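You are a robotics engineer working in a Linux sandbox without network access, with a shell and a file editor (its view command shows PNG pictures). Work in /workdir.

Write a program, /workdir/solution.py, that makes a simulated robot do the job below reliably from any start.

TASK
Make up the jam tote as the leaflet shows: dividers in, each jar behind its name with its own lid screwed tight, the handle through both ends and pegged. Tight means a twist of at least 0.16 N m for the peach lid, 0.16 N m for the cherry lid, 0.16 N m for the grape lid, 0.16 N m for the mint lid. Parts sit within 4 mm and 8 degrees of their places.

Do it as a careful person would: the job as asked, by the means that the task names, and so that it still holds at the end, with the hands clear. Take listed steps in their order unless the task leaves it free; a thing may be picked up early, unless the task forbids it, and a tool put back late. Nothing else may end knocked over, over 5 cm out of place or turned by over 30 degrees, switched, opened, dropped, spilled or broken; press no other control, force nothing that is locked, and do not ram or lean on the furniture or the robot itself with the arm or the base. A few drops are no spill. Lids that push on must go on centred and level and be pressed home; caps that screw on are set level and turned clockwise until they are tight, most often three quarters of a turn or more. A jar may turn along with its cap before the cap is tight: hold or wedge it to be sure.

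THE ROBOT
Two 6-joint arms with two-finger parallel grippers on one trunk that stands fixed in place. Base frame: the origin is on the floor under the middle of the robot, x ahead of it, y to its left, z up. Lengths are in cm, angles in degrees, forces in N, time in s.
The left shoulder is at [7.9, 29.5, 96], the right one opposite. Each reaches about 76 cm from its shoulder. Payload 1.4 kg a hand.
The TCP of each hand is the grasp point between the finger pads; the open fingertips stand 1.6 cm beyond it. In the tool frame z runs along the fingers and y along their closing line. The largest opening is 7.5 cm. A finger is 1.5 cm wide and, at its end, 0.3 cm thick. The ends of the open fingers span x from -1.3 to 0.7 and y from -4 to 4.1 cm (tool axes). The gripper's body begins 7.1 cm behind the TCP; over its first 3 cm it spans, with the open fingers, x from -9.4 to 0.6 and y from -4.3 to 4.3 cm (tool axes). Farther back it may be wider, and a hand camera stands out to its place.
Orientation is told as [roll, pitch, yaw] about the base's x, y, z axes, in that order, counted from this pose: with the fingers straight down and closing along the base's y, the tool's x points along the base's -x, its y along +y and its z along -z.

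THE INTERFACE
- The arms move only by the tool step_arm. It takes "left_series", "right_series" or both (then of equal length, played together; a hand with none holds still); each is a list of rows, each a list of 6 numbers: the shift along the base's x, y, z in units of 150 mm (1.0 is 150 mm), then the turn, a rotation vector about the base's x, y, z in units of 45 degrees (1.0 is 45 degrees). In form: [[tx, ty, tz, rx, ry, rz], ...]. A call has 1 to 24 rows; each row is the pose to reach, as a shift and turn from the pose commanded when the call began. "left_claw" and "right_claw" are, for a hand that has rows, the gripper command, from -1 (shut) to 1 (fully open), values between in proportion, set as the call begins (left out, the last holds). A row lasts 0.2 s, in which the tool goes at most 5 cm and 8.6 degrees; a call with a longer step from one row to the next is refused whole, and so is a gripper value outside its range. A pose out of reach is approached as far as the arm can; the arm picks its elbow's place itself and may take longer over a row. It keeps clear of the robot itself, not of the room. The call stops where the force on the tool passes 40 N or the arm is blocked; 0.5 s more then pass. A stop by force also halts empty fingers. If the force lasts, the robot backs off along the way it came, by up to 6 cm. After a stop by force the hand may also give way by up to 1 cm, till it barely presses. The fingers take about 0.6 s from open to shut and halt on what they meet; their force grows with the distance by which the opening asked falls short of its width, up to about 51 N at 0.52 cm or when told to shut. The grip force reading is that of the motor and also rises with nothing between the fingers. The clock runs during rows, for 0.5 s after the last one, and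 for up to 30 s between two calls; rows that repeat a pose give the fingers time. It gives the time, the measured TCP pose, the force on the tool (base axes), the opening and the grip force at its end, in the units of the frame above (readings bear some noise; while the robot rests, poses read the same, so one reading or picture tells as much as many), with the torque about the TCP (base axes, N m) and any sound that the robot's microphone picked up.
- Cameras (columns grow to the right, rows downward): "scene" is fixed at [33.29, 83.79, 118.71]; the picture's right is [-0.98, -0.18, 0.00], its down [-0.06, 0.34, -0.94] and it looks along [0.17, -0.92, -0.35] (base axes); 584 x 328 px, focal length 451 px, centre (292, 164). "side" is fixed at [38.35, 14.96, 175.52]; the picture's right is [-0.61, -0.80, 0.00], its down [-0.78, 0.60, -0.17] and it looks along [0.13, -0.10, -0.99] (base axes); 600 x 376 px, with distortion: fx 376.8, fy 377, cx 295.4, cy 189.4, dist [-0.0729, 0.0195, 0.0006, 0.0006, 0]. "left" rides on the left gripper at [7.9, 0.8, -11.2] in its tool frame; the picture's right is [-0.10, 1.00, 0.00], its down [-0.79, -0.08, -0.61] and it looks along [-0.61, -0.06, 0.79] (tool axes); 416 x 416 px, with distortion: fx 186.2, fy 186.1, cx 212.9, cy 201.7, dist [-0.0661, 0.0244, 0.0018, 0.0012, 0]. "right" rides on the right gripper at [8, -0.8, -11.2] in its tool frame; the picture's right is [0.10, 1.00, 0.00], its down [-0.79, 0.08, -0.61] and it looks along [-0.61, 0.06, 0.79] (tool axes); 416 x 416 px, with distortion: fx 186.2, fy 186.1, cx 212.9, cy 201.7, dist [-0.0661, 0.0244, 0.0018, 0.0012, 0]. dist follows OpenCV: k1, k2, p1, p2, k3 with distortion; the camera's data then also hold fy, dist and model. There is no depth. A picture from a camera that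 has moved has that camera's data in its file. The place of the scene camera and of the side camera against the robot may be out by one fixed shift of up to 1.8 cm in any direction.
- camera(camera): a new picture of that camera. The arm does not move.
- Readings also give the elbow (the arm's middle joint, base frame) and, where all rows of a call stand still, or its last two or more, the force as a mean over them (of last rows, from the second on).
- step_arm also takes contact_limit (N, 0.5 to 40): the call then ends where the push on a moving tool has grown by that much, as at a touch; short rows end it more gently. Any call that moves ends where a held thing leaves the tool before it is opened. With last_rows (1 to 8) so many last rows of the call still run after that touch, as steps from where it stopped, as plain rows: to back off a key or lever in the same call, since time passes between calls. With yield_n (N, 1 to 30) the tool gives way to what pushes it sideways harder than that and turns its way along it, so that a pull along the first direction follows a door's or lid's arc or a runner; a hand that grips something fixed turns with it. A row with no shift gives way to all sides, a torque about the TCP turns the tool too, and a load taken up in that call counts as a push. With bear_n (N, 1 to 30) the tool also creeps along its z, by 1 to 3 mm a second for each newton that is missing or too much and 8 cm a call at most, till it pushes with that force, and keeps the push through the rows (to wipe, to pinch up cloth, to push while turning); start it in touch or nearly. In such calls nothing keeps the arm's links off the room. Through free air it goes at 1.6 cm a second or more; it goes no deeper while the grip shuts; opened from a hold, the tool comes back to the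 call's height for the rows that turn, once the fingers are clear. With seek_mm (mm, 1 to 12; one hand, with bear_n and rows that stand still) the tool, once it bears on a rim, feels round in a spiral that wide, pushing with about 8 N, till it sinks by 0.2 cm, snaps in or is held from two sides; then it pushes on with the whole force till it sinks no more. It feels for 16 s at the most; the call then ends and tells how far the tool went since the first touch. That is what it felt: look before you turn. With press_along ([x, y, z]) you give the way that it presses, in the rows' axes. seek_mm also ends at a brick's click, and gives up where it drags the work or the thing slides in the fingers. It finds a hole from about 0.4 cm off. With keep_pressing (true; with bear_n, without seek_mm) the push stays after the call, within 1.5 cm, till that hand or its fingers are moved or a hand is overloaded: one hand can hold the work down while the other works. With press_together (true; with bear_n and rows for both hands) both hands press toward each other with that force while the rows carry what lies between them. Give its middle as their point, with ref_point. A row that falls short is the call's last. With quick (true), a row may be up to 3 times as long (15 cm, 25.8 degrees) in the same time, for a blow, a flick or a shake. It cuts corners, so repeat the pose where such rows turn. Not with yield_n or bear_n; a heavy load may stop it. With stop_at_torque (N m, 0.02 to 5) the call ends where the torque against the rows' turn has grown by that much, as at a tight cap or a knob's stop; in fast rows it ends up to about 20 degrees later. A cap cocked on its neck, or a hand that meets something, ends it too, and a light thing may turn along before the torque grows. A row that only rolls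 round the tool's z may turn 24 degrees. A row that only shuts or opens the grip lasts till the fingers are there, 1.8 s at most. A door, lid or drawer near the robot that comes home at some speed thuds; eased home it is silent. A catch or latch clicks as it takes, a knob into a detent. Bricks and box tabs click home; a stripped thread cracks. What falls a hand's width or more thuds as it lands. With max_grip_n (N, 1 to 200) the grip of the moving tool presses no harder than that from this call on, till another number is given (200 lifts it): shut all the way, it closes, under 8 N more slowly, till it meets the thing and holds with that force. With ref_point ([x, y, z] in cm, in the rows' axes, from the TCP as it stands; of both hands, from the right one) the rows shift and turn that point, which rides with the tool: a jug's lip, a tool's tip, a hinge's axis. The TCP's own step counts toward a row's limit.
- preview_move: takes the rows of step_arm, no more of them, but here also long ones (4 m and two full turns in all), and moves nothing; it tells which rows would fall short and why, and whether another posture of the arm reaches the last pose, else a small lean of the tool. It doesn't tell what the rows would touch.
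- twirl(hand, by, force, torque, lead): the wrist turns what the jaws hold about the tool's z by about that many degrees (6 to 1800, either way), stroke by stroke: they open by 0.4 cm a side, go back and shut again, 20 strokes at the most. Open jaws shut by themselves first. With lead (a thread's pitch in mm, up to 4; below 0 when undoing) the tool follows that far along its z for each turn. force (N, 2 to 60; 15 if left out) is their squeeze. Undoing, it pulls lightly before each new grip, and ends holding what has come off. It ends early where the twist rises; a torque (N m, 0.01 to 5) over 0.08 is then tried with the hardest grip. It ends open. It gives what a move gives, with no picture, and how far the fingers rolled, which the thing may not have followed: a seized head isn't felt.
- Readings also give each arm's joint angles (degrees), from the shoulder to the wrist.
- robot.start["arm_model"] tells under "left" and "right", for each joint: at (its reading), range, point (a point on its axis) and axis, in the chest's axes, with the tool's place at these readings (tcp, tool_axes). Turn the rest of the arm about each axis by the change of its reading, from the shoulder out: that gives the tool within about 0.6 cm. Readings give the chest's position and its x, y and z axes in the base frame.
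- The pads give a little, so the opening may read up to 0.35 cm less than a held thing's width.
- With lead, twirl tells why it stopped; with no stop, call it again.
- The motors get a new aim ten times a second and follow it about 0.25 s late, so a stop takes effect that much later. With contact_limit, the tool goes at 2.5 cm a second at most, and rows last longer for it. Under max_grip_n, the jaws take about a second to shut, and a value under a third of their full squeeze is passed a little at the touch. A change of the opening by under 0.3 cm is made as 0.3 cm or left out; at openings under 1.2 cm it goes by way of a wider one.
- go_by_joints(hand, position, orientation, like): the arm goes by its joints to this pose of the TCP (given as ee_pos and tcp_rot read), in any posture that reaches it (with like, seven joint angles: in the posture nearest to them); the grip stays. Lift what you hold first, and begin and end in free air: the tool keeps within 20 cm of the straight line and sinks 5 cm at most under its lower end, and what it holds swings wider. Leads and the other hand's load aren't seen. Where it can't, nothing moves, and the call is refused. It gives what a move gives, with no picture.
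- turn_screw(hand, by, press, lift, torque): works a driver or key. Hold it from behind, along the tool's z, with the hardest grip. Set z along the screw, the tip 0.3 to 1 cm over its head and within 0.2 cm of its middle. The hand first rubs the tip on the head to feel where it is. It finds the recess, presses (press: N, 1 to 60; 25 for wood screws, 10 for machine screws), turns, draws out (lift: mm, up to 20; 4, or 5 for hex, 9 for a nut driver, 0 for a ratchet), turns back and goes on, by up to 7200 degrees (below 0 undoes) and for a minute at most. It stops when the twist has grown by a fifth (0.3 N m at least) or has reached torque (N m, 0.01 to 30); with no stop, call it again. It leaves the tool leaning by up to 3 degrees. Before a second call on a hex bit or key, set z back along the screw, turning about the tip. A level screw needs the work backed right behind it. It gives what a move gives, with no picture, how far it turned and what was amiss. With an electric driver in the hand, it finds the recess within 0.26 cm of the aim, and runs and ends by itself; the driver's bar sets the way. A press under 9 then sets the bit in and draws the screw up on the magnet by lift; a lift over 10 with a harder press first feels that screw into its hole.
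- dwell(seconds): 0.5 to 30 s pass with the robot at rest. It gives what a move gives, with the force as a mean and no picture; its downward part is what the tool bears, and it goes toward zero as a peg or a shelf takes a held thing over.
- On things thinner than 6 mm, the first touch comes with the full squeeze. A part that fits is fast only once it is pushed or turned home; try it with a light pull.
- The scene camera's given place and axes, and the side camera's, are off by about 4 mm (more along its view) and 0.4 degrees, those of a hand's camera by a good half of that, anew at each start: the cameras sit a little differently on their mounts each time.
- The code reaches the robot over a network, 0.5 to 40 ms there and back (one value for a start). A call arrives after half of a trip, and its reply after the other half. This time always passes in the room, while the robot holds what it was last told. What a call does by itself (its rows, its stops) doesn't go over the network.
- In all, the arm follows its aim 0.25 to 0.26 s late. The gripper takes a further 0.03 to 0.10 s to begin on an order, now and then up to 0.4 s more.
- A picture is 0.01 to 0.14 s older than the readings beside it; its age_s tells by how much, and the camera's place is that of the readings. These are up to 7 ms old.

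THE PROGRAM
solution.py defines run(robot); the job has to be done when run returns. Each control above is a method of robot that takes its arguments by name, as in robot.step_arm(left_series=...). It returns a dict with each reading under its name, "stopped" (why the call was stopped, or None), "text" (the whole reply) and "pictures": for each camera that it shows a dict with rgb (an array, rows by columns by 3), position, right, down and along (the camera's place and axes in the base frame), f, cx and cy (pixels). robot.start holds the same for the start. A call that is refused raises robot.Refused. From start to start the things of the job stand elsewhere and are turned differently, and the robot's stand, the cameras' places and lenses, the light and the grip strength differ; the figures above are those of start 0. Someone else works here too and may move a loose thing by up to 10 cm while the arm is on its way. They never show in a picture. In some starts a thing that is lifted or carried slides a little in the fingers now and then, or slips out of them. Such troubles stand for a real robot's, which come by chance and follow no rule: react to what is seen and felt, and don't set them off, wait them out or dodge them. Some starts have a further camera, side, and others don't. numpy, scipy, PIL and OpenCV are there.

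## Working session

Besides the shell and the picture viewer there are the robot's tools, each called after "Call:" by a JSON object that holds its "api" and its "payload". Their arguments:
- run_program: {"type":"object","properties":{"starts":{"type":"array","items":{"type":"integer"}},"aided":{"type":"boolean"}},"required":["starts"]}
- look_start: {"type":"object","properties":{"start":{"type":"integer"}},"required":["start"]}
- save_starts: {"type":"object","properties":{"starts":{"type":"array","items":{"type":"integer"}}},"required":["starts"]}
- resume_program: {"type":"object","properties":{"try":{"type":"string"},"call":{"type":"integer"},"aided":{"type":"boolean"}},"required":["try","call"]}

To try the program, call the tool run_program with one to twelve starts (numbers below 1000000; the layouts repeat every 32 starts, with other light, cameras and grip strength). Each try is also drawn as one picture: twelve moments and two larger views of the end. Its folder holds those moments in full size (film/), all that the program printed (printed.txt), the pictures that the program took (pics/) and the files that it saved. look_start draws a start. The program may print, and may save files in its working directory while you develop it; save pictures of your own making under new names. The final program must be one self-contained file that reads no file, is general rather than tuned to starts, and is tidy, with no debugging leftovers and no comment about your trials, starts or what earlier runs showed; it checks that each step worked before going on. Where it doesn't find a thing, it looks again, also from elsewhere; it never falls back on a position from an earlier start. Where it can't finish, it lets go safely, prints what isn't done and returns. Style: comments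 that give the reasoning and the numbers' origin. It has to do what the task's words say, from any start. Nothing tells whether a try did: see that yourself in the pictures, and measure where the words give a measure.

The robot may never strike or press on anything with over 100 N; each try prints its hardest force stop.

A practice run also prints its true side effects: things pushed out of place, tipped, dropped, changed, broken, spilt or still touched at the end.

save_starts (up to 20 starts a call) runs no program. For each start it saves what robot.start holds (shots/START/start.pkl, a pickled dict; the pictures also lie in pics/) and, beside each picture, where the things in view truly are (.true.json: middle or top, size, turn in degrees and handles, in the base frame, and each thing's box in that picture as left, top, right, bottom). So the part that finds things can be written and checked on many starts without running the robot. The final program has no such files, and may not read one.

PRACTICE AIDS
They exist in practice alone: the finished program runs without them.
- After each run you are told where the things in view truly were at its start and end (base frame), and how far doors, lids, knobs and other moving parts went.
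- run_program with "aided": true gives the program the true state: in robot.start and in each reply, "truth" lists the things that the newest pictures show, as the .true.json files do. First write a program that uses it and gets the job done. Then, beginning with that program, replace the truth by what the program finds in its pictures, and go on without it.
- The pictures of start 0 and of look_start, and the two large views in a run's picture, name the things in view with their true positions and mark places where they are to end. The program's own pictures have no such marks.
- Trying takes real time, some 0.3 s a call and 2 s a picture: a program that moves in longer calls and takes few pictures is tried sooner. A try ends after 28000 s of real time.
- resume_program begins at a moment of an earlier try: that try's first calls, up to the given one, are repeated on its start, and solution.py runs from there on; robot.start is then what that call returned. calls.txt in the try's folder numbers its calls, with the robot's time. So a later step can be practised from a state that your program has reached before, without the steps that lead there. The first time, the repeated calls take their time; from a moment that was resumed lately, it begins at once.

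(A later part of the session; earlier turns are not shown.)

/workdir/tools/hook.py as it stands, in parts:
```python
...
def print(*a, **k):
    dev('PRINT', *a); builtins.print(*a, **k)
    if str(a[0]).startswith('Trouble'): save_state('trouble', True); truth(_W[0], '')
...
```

View /workdir/runs/053_start215/film.png

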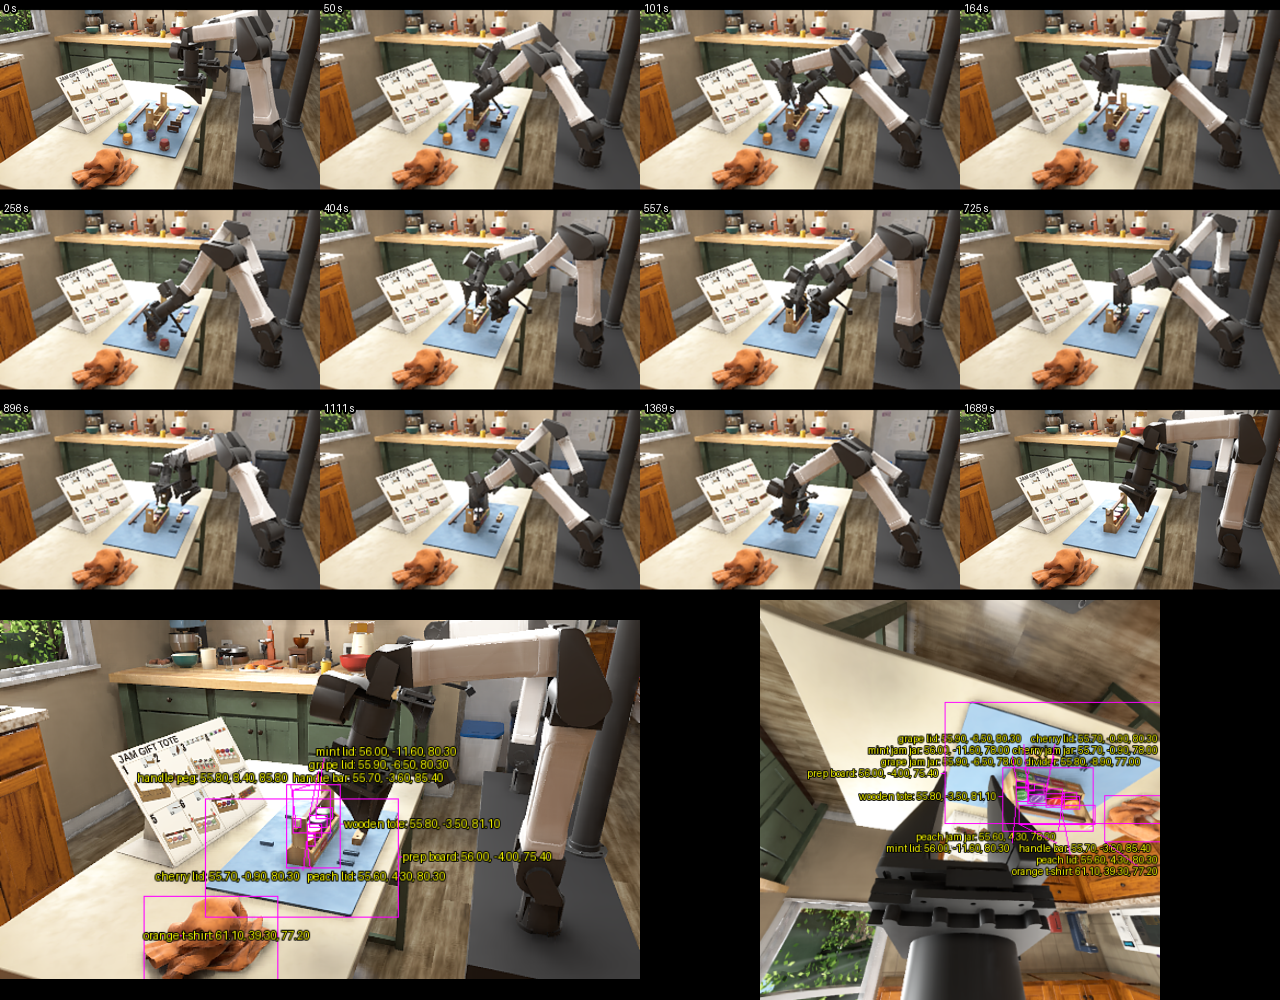

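```bash
cd /workdir && tail -5 runs/053_start215/calls.txt | cut -c1-200; ls runs/053_start215/pics | tail -6 | tr '\n' ' '; echo; for s in 213 218; do echo == $s; awk '{print}' runs/053_start$s/calls.txt | tail -420 | grep -n "claw\|thud\|stop" | cut -c1-170 | tail -12; done; sed -n 60,135p src/85_handling.py; sed -n 300,425p src/85_handling.py
```

```text
1037 1677.6 s camera
1038 1680.5 s step_arm
1039 1680.5 s camera
1040 1685.2 s step_arm
1041 1689.4 s step_arm
994_left.json 994_left.png 997_right.json 997_right.png 998_left.json 998_left.png 
== 213
== 218
def choose_grip(world, thing, T, grips, opening, there, strict=True):
    """The merit, arm and grip that do best both for a thing at T and where it is to go. `there` holds
    each arm's merit for the latter, one for each row of grips."""
    best = -np.inf, None, None
    for arm, later in there.items():
        rows = np.flatnonzero(later > -np.inf)
        if not len(rows):
            continue
        tools = reachable(grips[rows], T, opening)
        here = rate(world, arm, tools, opening, [thing], strict=strict)
        merit, tools = (here + later[rows, None] + np.minimum(here, later[rows, None])).ravel(), tools.reshape(-1, 4, 4)
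        for _, R in filter(lambda failed: failed[0] is arm, thing.shunned):
            merit -= 1.5 * np.exp(4 * ((tools[:, :3, :3] * R).sum((1, 2)) - 3))  # fades within 30 degrees
        value, i = best_in_view(world, arm, thing, T, tools, merit, opening)
        if value > best[0]:
            best = value, arm, inv(T) @ tools[i]
    return best


def settle(world, arm, goal, point, cm, degrees, tries=4, skip=()):
    """Brings a point of the tool to where the goal pose has it, within tolerances along and about
    the world's axes. Joints stick, so those that help back off and come again."""
    weights, shift = 1 / np.r_[cm, np.multiply(degrees, DEG)], pose(point)
    balls, short = own_balls(arm), np.zeros((2, 6))  # by how much each joint falls short, from either side
    for attempt in range(tries + 1):
        T = arm.T
        miss = weights * twist(T @ shift, goal @ shift)
        if norm(miss) < 1 + 0.15 * attempt or attempt == tries:
            return norm(miss) < 1.8
        J = arm.jacobian(arm.q)
        J = weights[:, None] * np.vstack([J[:3] + np.cross(J[3:].T, T[:3, :3] @ point).T, J[3:]])
        # The pitch joints stay put only if they last moved together.
        sets = JOINT_SETS[1:] if abs(arm.way[1:4] @ np.sign(BACK_OFF[1:4])) == 3 else JOINT_SETS[JOINT_SETS[:, 1]]
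        parts = J * sets[:, None]
        steps = (np.linalg.pinv(parts) @ miss) * sets
        left = ((miss - steps @ J.T) ** 2).sum(1) + 0.6 * (parts @ arm.noise(arm.q) * parts).sum((1, 2))
        joints, step = sets[left.argmin()], steps[left.argmin()]
        aim = arm.q + step
        # Each comes from the side that has room, by choice from the side that it came from before.
        ways = np.unique((2.0 * JOINT_SETS - 1) * joints, axis=0)
        backs = np.vstack([k * (ways * BACK_OFF - 0.3 * SHOULDER * joints) for k in (1, 0.5)])
        room = clearance(world, arm, np.vstack([aim, aim + backs]), balls, skip, reach=1.0)
        merit = (5 * np.minimum(room[1:] - min(room[0], 0.4), 0) + 0.3 * (np.arange(len(backs)) < len(ways))
                 - 0.02 * (np.sign(backs) * (arm.way + 2 * np.sign(step) * (np.abs(step) > 1))).sum(1))
        back = backs[merit.argmax()] * (merit.max() > -0.3)
        arm.follow([aim + back], joints=joints, hold=2)
        side = (arm.q > aim).astype(int), np.arange(6)
        arm.follow(aim + short[side] + np.outer((0.45, 0.12, 0), arm.q - aim), joints=joints, hold=2)
        short[side] = np.clip(short[side] + 0.35 * (aim - arm.q) * joints, -0.5, 0.5)


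def approach(world, arm, T, gap=None):
    """Goes to the open place before a tool pose, with the other arm out of the way."""
    if gap is not None and not np.isclose(arm.gap, gap, atol=0.3):
        withdraw(world, arm)
        arm.grip(gap)
    balls = own_balls(arm)
    before = standoff(world, arm, T, balls, others=[])
    ends = arm.solve(np.array([before, T]))[0]
    if (clearances(world, arm, ends, balls) < clearances(world, arm, ends, balls, others=[])).any():
        park(world, arm.other)
    try:
        travel(world, arm, before)
    except NoWay:
        park(world, arm.other)
        travel(world, arm, before)


def seen(thing, least=0.4):
    return thing.support[0] > least and thing.support[1] >= 12


def absent(thing):
    """Whether the last pictures had the thing's place in view and did not show it there."""
    return thing.support[0] < 0.3 and thing.support[1] >= 20



def watch(world, arm, places, points):
    """Puts the other arm's camera where it sees the points while this arm's tool is at the first
    of some poses, and where it is clear of all of them. If there is no such place, that arm is parked."""
    scene = world.shapes([arm.held]) + ([(arm.held.shape, places[0] @ arm.held.local)] if arm.held else [])
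    try:
        view = viewpoint(world, arm.other, points, arm.solve(np.array(places))[0], given=scene)
        if norm(twist(arm.other.T, view)) > 0.1:
            travel(world, arm.other, view)
    except NoWay:
        park(world, arm.other)


def check_hold(world, arm, host, both=True):
    """Looks at the held thing and at where it goes, with both cameras or the arm's own."""
    thing, tote, before = arm.held, world.tote, world.tote.T
    thing.disturb(0.7)
    if not world.look(*[arm, arm.other][:1 + both], focus=[*dict.fromkeys([tote, host]), thing]):
        raise Trouble("the pictures do not fit")
    if tote.astray or tote.support[0] < 0.4 and tote.support[1] > 40 or norm(twist(before, tote.T)[:3]) > 1.5:
        raise Trouble("the tote was moved")
    if both and thing.support[0] < 0.3:
        raise Trouble(f"the {thing.name} does not show in the hand")


def feel(arm, T, radius):
    """Lifts the held thing off a rim and skims it over the seat, in a spiral about tool pose T, so
    that it drops in where it fits. Its rounds lie closer together than a seat's play of 2 mm."""
    rounds = int(np.ceil(radius / 0.17))
    u = np.r_[0, 0, np.sqrt(np.linspace(0, 1, 8 * rounds + 1))]
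    shifts = radius * np.r_[u, 0.5, 0][:, None] * turns(2, 360 * rounds * np.r_[u, 1, 1])[..., 0]
    shifts[:3, 2] = 0.6, 0.6, 0.3
    push = np.outer(np.r_[0, 0, np.linspace(0, 1.2, len(shifts) - 2)], (0, 0, -1, 0, 0, 0))
    arm.follow(arm.solve(poses(T[:3, 3] + shifts, T[:3, :3]))[0], push=push, free=False)


def set_in(world, arm, goal, host, depth, cm, degrees, hover=0.4):
    """Lowers the held thing into a seat `depth` deep, at pose `goal` in the frame of `host`."""
    thing = arm.held
    tool = lambda up: shifted(host.T @ goal, (0, 0, up)) @ inv(thing.local)
    entered = lambda: apply(inv(host.T @ goal), thing.T[:3, 3])[2] < depth - 0.33
    for attempt in range(4):
        descend(arm, tool(depth + hover + 0.2))
        for _ in range(2):
            check_hold(world, arm, host)
            point, before = thing.local[:3, 3], arm.q
            aim = shifted(tool(depth), -dip_shift(arm, point, hover)[0] * (1, 1, 0) + hover * EZ)
            settle(world, arm, aim, point, cm, degrees, 3 + attempt)
            if np.abs(arm.q - before).max() < 3:
                break
        drop = min(twist(tool(depth), arm.T)[2] + 0.65, 1.6)
        dip(arm, point, drop)
        dev('dipped', twist(host.T @ goal, thing.T) * _TW, depth)
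        for radius in (0.3, 0.5) if attempt else (0.2, 0.3):
            if not entered():
                feel(arm, tool(depth - 0.35), radius)
                dev('felt', twist(host.T @ goal, thing.T) * _TW, depth)
        host.disturb(0.4)
        if entered():
            return
    raise Trouble(f"the {thing.name} does not go in")


def press_home(arm, T, force=3.0):
    """Lowers the held thing the rest of the way to pose T. True if it gets there."""
    thing = arm.held
    for extra in (0, 0.2, 0.5):
        aim = shifted(T, -extra * EZ) @ inv(thing.local)
        arm.follow(arm.line(aim, 0.6), push=np.r_[0, 0, -force * (extra > 0), 0, 0, 0], free=False, hold=2)
        if twist(T, thing.T)[2] < 0.12:
            break
    return twist(T, thing.T)[2] < 0.3


def sits(world, arm, host, goal):
    """Looks whether the held thing is in its seat, so that it will not fall when it is let go."""
    check_hold(world, arm, host)
    miss = twist(host.T @ goal, arm.held.T)[:3]
    dev('sits', miss)
    return np.hypot(*miss[:2]) < 0.3 and miss[2] < 0.3


def best_turn(world, arm, goal, yaws, gap, rise):
    """The turn about its own z in which the held thing is best set down at a goal."""
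    options = poses(np.zeros(3), turns(2, np.asarray(yaws, float)))
    tools = goal @ options @ inv(arm.held.local)
    merit = rate(world, arm, tools, gap, [], rise, False)
    if merit.max() == -np.inf:
        take_again(world, arm)
    if arm.held.shape is PEG:
        return options[best_in_view(world, arm, arm.held, goal, tools, merit, gap)[1]]
    return options[merit.argmax()]


def place(world, thing, grips, width, host, goal, yaws, depth, cm, degrees, home=None, release=0.8):
    """Takes a thing, sets it into its seat in a host at any of some turns, lets go and looks at it.
    `home` is a point in the tote's frame to steer to once it has entered, and `release` is how far the
    fingers open. Gives the arm."""
    release, rise = width + release, min(depth + 0.6, 3)
    arm = take(world, thing, grips, width,
               lambda arm: rate(world, arm, host.T @ goal @ grips, release, [thing], rise).max(1))
    goal = goal @ best_turn(world, arm, host.T @ goal, yaws, release, rise)
    over = shifted(host.T @ goal, (0, 0, depth + 0.6))
    tool = over @ inv(thing.local)
    approach(world, arm, tool)
    check_hold(world, arm, host, both=False)
    watch(world, arm, [tool, arm.T, shifted(tool, -depth * EZ)],
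          np.vstack([outline(thing.shape, over), outline(host.shape, host.T, over[:3, 3], 4.5)]))
    for _ in range(2):
        set_in(world, arm, goal, host, depth, cm, degrees)
        end = host.T @ goal
        if home is not None:
            end[:2, 3] = apply(world.tote.T, home)[:2]
        if press_home(arm, end) and (home is None or sits(world, arm, host, goal)):
            break
    else:
        raise Trouble(f"the {thing.name} does not go home")
    let_go(arm, release, host)
    for moved in {host, world.tote}:
        moved.disturb(0.7)
    return arm
```

```bash
cd /workdir && cat > tmp/seq.py <<'EOF'
import sys,glob,re,cv2,numpy as np
d,a,b,step,out=sys.argv[1],int(sys.argv[2]),int(sys.argv[3]),int(sys.argv[4]),sys.argv[5]
fs=sorted((int(re.match(r'\d+',f.split('/')[-1])[0]),f) for f in glob.glob(d+'/pics/*.png'))
fs=[(n,f) for n,f in fs if a<=n<=b and ('left' in f or 'right' in f)][::step][:40]
ims=[]
for n,f in fs:
    im=cv2.resize(cv2.imread(f)[20:290,70:340],(230,230),interpolation=cv2.INTER_AREA); cv2.putText(im,'%d%s'%(n,f.split('_')[-1][0]),(3,14),0,.5,(0,255,255),2); ims.append(im)
while len(ims)%8: ims.append(0*ims[0])
cv2.imwrite(out,np.vstack([np.hstack(ims[i:i+8]) for i in range(0,len(ims),8)])); print(len(fs))
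EOF
for s in 213 215 218; do ls runs/053_start$s/pics | sed 's/_.*//' | sort -n | tail -1; done
python3 tmp/seq.py runs/053_start213 1010 1160 1 tmp/a213.png; python3 tmp/seq.py runs/053_start218 1000 1130 1 tmp/a218.png; python3 tmp/seq.py runs/053_start215 1022 1060 1 tmp/a215.png
```

```text
1387
1105
1298
40
37
14
```

View /workdir/tmp/a215.png

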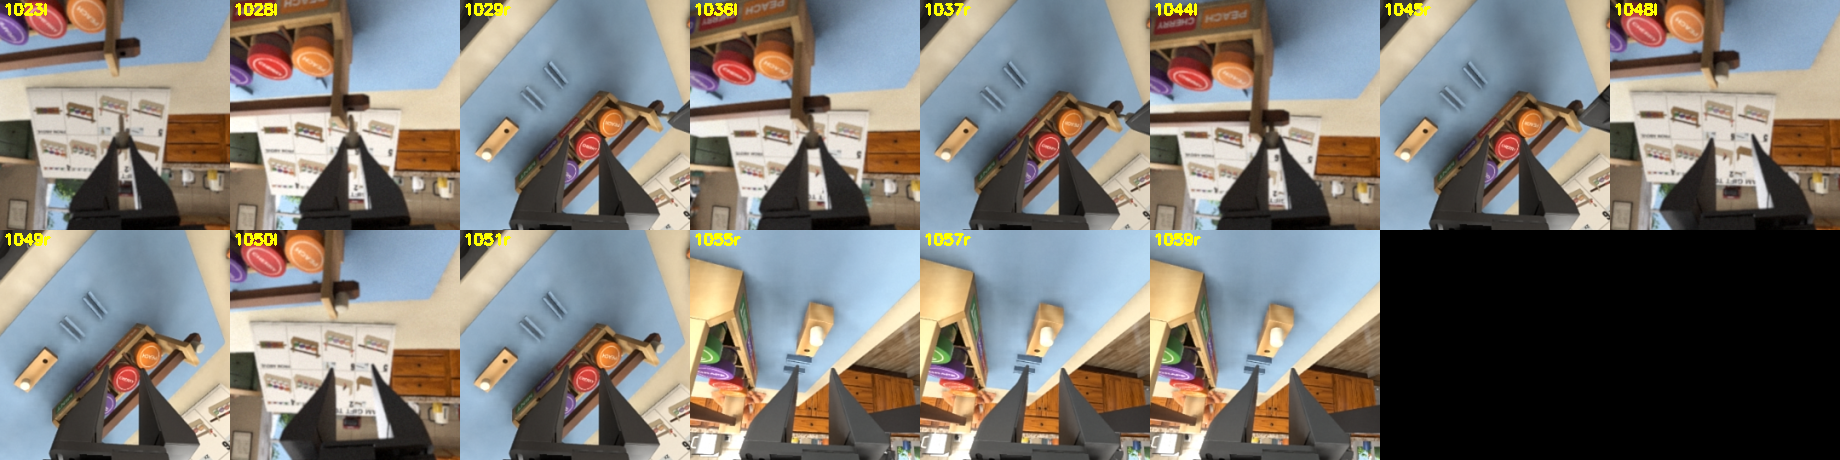

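View /workdir/tmp/a213.png

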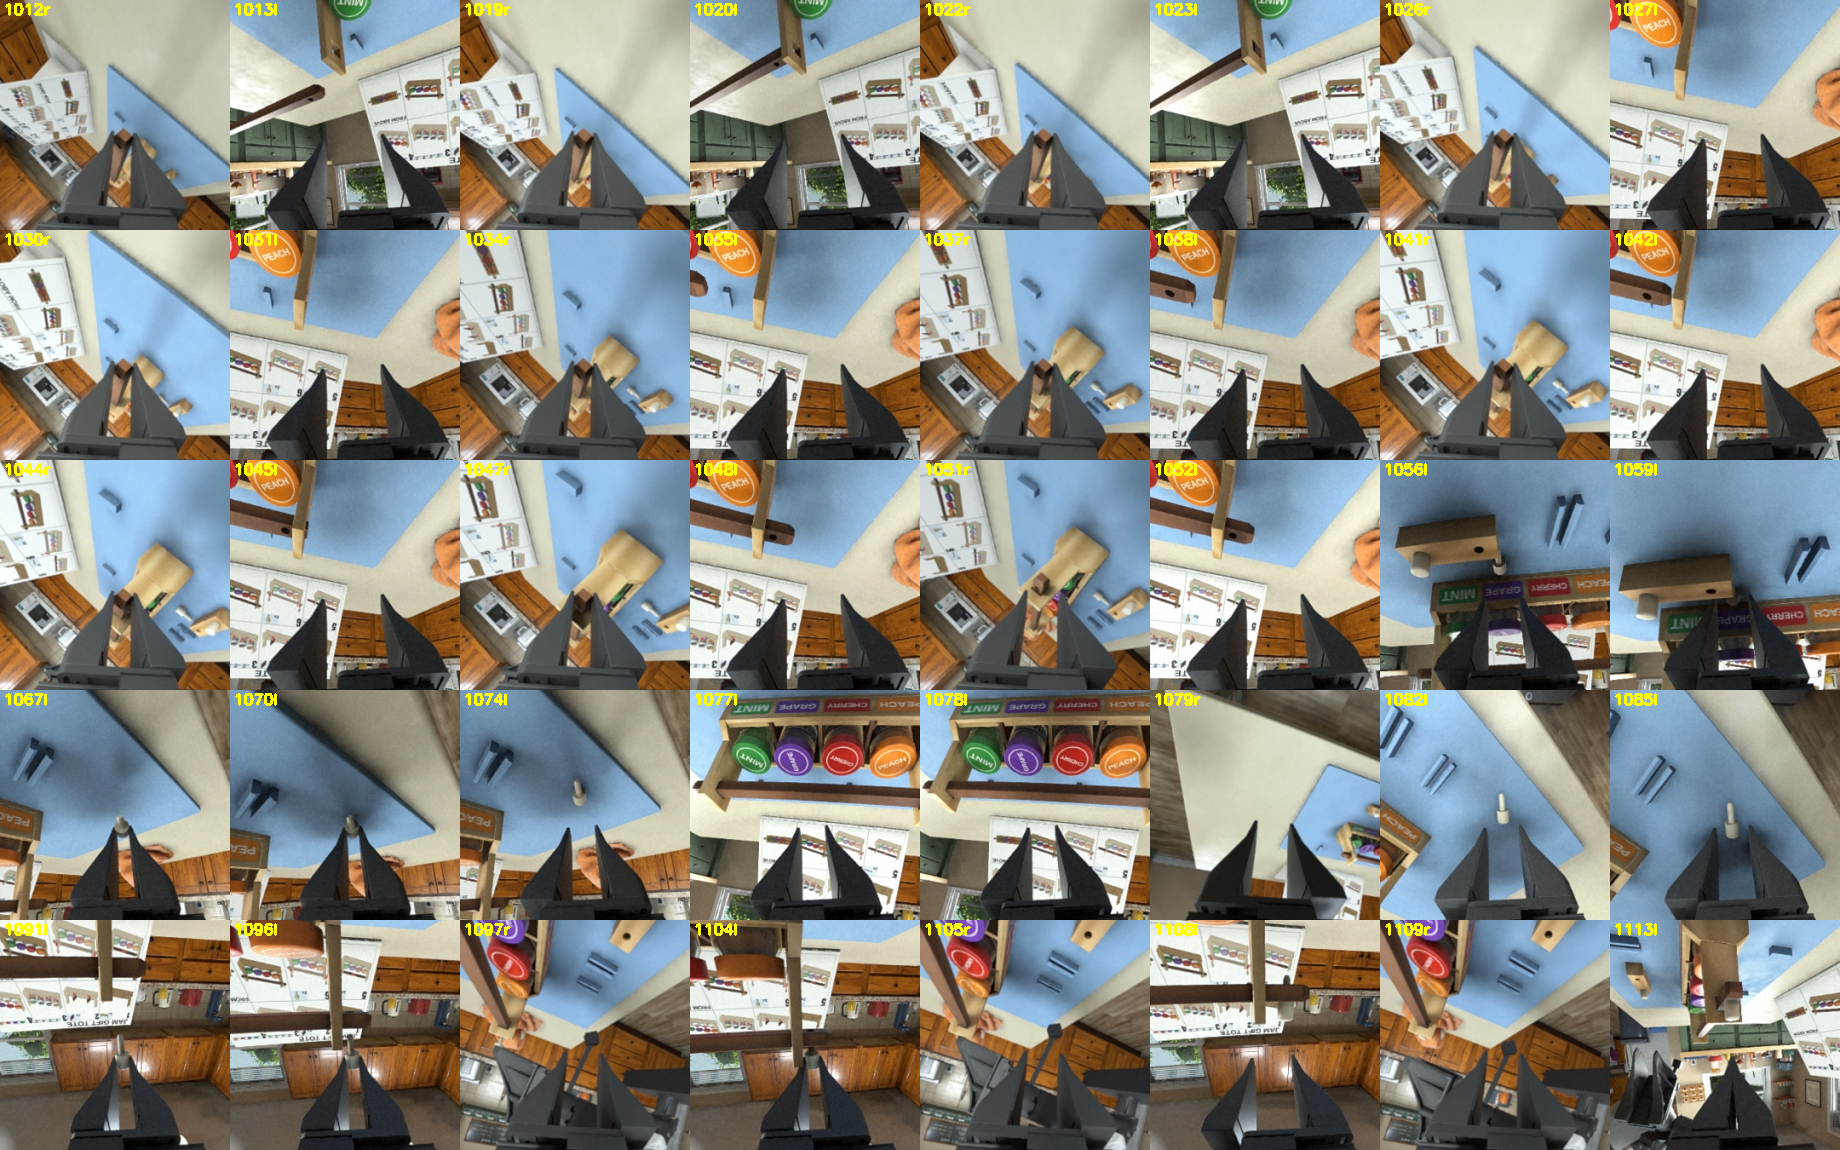

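View /workdir/tmp/a218.png

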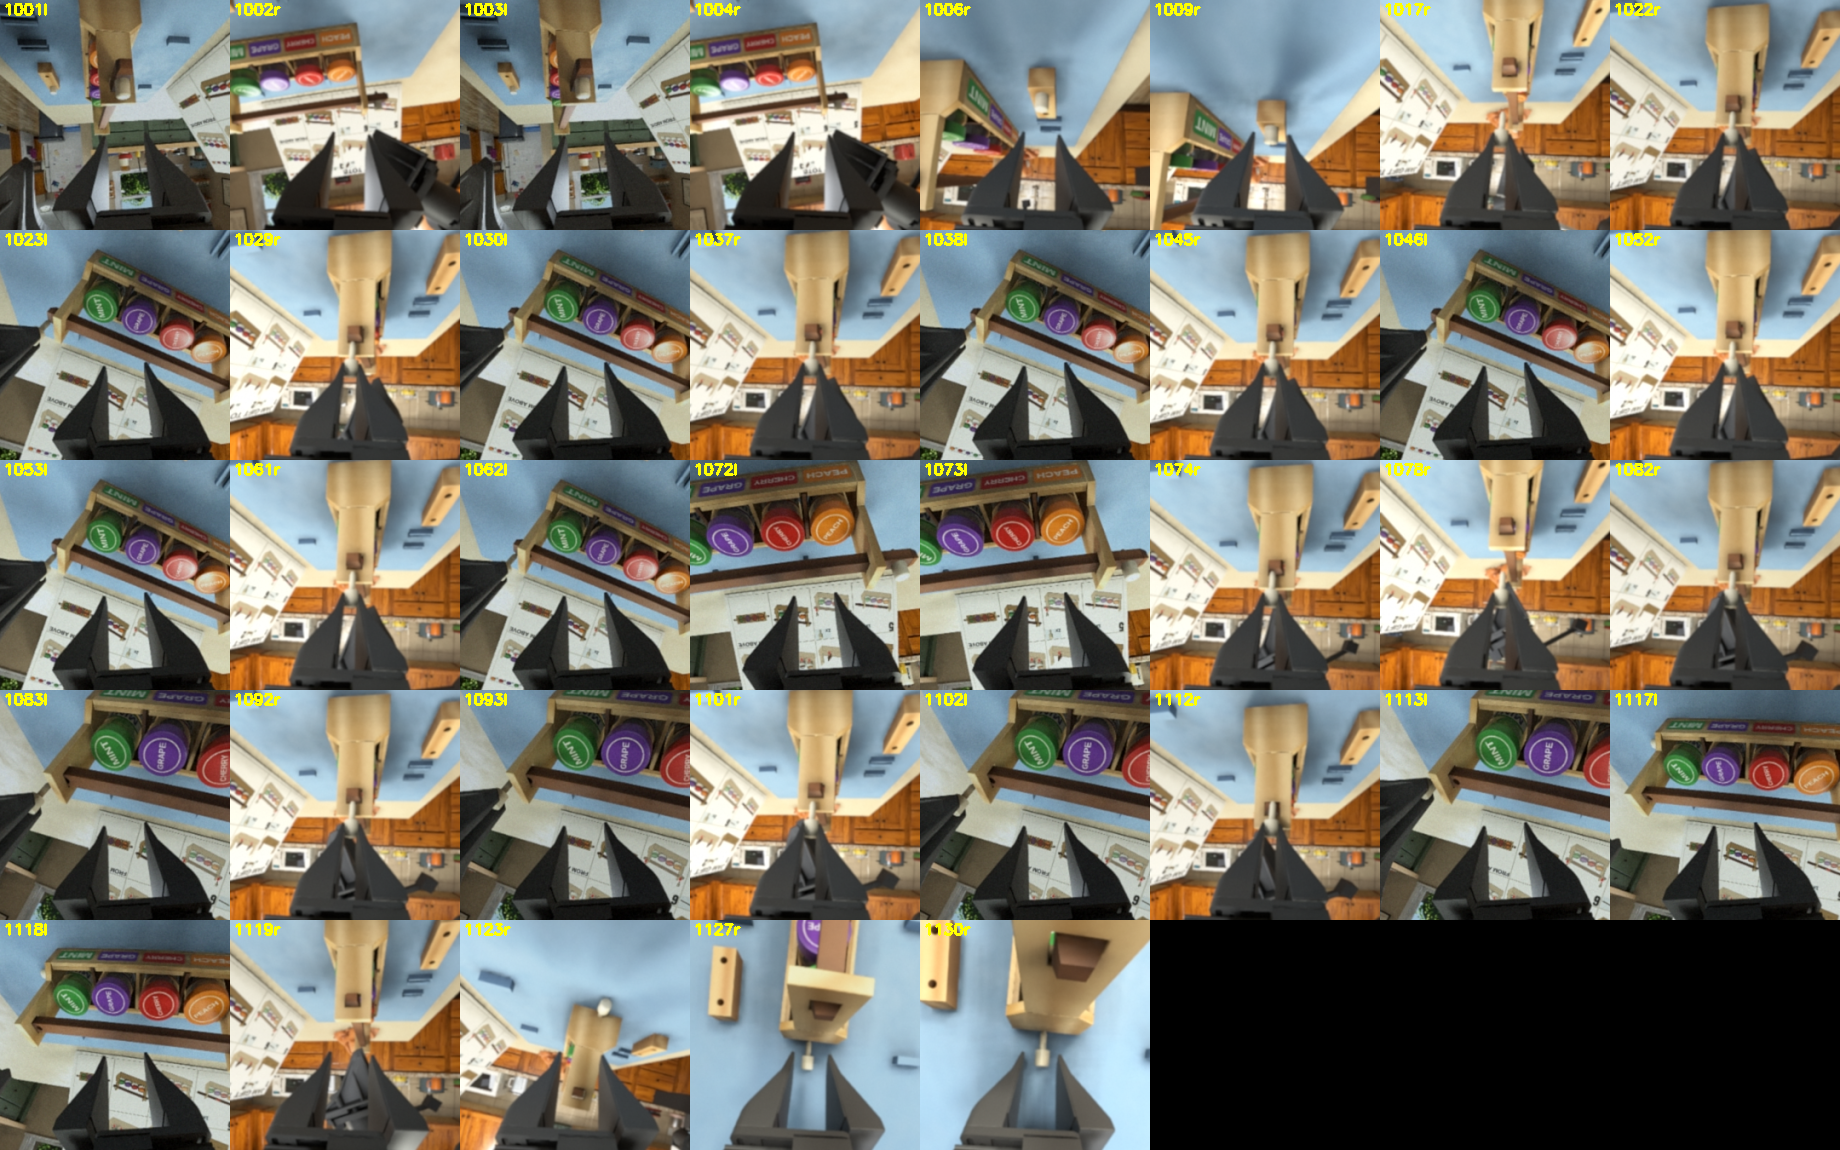

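```bash
cd /workdir && python3 tmp/seq.py runs/053_start213 1108 1150 1 tmp/a.png; python3 tmp/seq.py runs/053_start218 945 1004 1 tmp/b.png; python3 tmp/seq.py runs/053_start215 1088 1110 1 tmp/c.png; python3 -c "
import cv2,numpy as np
cv2.imwrite('tmp/abc.png',np.vstack([cv2.imread('tmp/c.png')[-230:],cv2.imread('tmp/a.png')[:460],cv2.imread('tmp/b.png')[:690]]))"; sed -n 1,135p src/70_world.py
```

```text
19
25
8


# ---------------------------------------------------------------- what lies where

BOARD_HEIGHT = 74.8  # of its top above the floor; the match with the pictures settles the rest
GRID = 0.3  # cm per cell of the maps in which things are searched for


class Thing:
    """A loose part. It rides on its parent: the tote, a jar, the bar, a hand, or nothing."""

    def __init__(self, name, shape, colour, yaws, weight, solid=None):
        self.name, self.shape, self.colour, self.yaws, self.solid = name, shape, colour, yaws, solid or shape
        self.weight = weight  # N, as the arms' sag shows it
        self.parent = self.local = self.rest = None  # rest: how it lay before it was taken
        self.support = 0.0, 0
        self.last = None  # where it was when it got lost
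        self.astray = False  # it did not show where it should
        self.missed = False  # a search for it was in vain
        self.handled = False  # only then may it be in the tote, or have fallen over
        self.shunned = []  # (arm, tool axes) of grips that have failed on it
        self.turned = 0.0  # of a lid: the degrees that the hand has made with it
        self.tight = False

    @property
    def T(self):
        return self.parent.T @ self.local if self.parent else self.local

    @property
    def known(self):
        return self.local is not None and (not isinstance(self.parent, Thing) or self.parent.known)

    @property
    def latest(self):
        """Its pose, or where it was when it got lost. None if it was never found."""
        return self.T if self.known else self.last

    def put(self, T, parent=None, cm=(0.3, 0.3, 0.02), degrees=(0.2, 0.2, 3)):
        """Sets its pose, and how unsure that is along and about its own axes, the third taken upright."""
        self.parent, self.local = parent, inv(parent.T) @ T if parent else T
        spread = both(align(EZ, T[2, :3])) * np.r_[cm, np.multiply(degrees, DEG)]
        spread[5] *= 1 if len(self.yaws) > 1 else 0.01  # a round thing's turn does not show
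        self.cov = self.play = spread @ spread.T + 1e-12 * np.eye(6)
        self.astray = self.missed = False

    def lose(self):
        self.last, self.parent, self.local = self.latest, None, None

    def disturb(self, share=1.0):
        self.cov = self.cov + share ** 2 * self.play

    def rides_on(self, what):
        return self.parent is what or isinstance(self.parent, Thing) and self.parent.rides_on(what)

    def seen_from(self, host):
        """Its pose in the frame of something that it rides on, or is."""
        return np.eye(4) if self is host else self.parent.seen_from(host) @ self.local

    def doubt(self, wide):
        return Free(self.T[:3, 3], both(self.T) @ np.linalg.cholesky(self.cov + wide ** 2 * self.play))


def resting(thing, R):
    """The pose of a thing with axes R that rests on the board, its middle over the origin."""
    x, y, _ = R @ thing.solid.middle
    return pose((-x, -y, -(np.vstack(thing.solid.corners) @ R[2]).min()), R)


def on_board(T):
    return (np.abs(T[:2, 3]) < BOARD.high[0, :2]).all()


def colour_map(views, colours, z, xs, ys, scene=()):
    """A map of how much the plane at height z looks like any of some colours, averaged over the views.
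    Cells that no view shows, being out of frame or behind the scene, read as undecided, and so do
    those whose colour is that of the known thing beyond them."""
    points = np.stack(np.broadcast_arrays(xs[None], ys[:, None], z), -1).reshape(-1, 3)
    total, weight = np.full(len(points), 0.03), np.full(len(points), 0.15)
    for picture, camera, hands in views:
        local = apply(inv(camera), points)
        pixels = picture.project(local)
        seen = picture.inside(pixels)
        tint = chroma(picture.colours(pixels.reshape(len(ys), -1, 2))).reshape(-1, 2)[seen]
        far, material = cast(list(scene) + hands, camera, unit(local[seen]))[:2]
        like = np.max([likeness(tint, CHROMA[MATERIAL[colour]]) for colour in colours], 0)
        explained = like * (material != UNKNOWN) * likeness(tint, CHROMA[material])
        counts = (far > np.linalg.norm(local[seen], axis=1) - 0.2) * (1 - explained)
        total[seen] += counts * like * counts
        weight[seen] += counts
    return (total / weight).reshape(len(ys), -1).astype(np.float32)


def best_places(image, xs, ys, shape, attitude, yaws, count):
    """The (merit, pose) at which a shape's outline, seen from above, is best filled in a colour map."""
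    step, found = xs[1] - xs[0], []
    n = int((shape.radius * 2 + 1.5) / step)
    for yaw in yaws:
        T = flat(0, 0, yaw) @ attitude
        corners = apply(T, np.vstack(shape.corners))[:, :2]
        outline = cv2.convexHull(np.rint(8 * (corners / step + n)).astype(np.int32))
        inner = cv2.fillConvexPoly(np.zeros((2 * n + 1,) * 2, np.float32), outline, 1, shift=3)
        ring = cv2.dilate(inner, np.ones((9, 9))) - cv2.dilate(inner, np.ones((3, 3)))
        merit = cv2.filter2D(image, -1, inner / inner.sum() - 0.9 * ring / ring.sum(), borderType=cv2.BORDER_REPLICATE)
        peaks = np.argwhere(merit == cv2.dilate(merit, np.ones((7, 7))))
        for i, j in peaks[np.argsort(-merit[tuple(peaks.T)])[:count]]:
            found.append((float(merit[i, j]), shifted(T, (xs[j], ys[i], 0))))
    best = []
    for merit, T in sorted(found, key=lambda f: -f[0]):
        if all(norm(apply(T, shape.middle) - apply(U, shape.middle)) > 1.5 for _, U in best):
            best.append((merit, T))
    return best[:count]


def find_board(pictures):
    """The board's pose in the base frame, to a centimetre or two, from its blue."""
    views = [(p, p.told, []) for p in pictures]
    xs, ys = np.arange(25, 100, 0.8), np.arange(-60, 60, 0.8)
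    image = colour_map(views, ["board"], BOARD_HEIGHT, xs, ys)
    return best_places(image, xs, ys, BOARD, pose((0, 0, BOARD_HEIGHT)), np.arange(-30, 31, 2), 1)[0][1]


def hand_shapes(gap):
    return [(FINGERS[k], pose((0, k * gap / 2, 0))) for k in (-1, 1)] + [(PALM, np.eye(4))]


class World:
    def __init__(self, robot):
        self.robot = robot
        self.arms = self.left, self.right = Arm(robot, "left"), Arm(robot, "right")
        self.left.other, self.right.other = self.right, self.left
        self.tote = Thing("tote", TOTE, "wood", np.arange(-60, 61, 6), 2.0)
        self.bar = Thing("handle", BAR, "walnut", np.arange(-90, 90, 3), 0.35)
        self.dividers = [Thing("divider", DIVIDER, "walnut", np.arange(-90, 90, 15), 0.07) for _ in SLOT_Y]
        self.pegs = [Thing("peg", PEG, "peg", [0], 0.02) for _ in range(2)]
        self.jars = {f: Thing(f + " jar", JARS[f], f + " jam", [0], 1.05, GLASS) for f in FLAVOURS}
```

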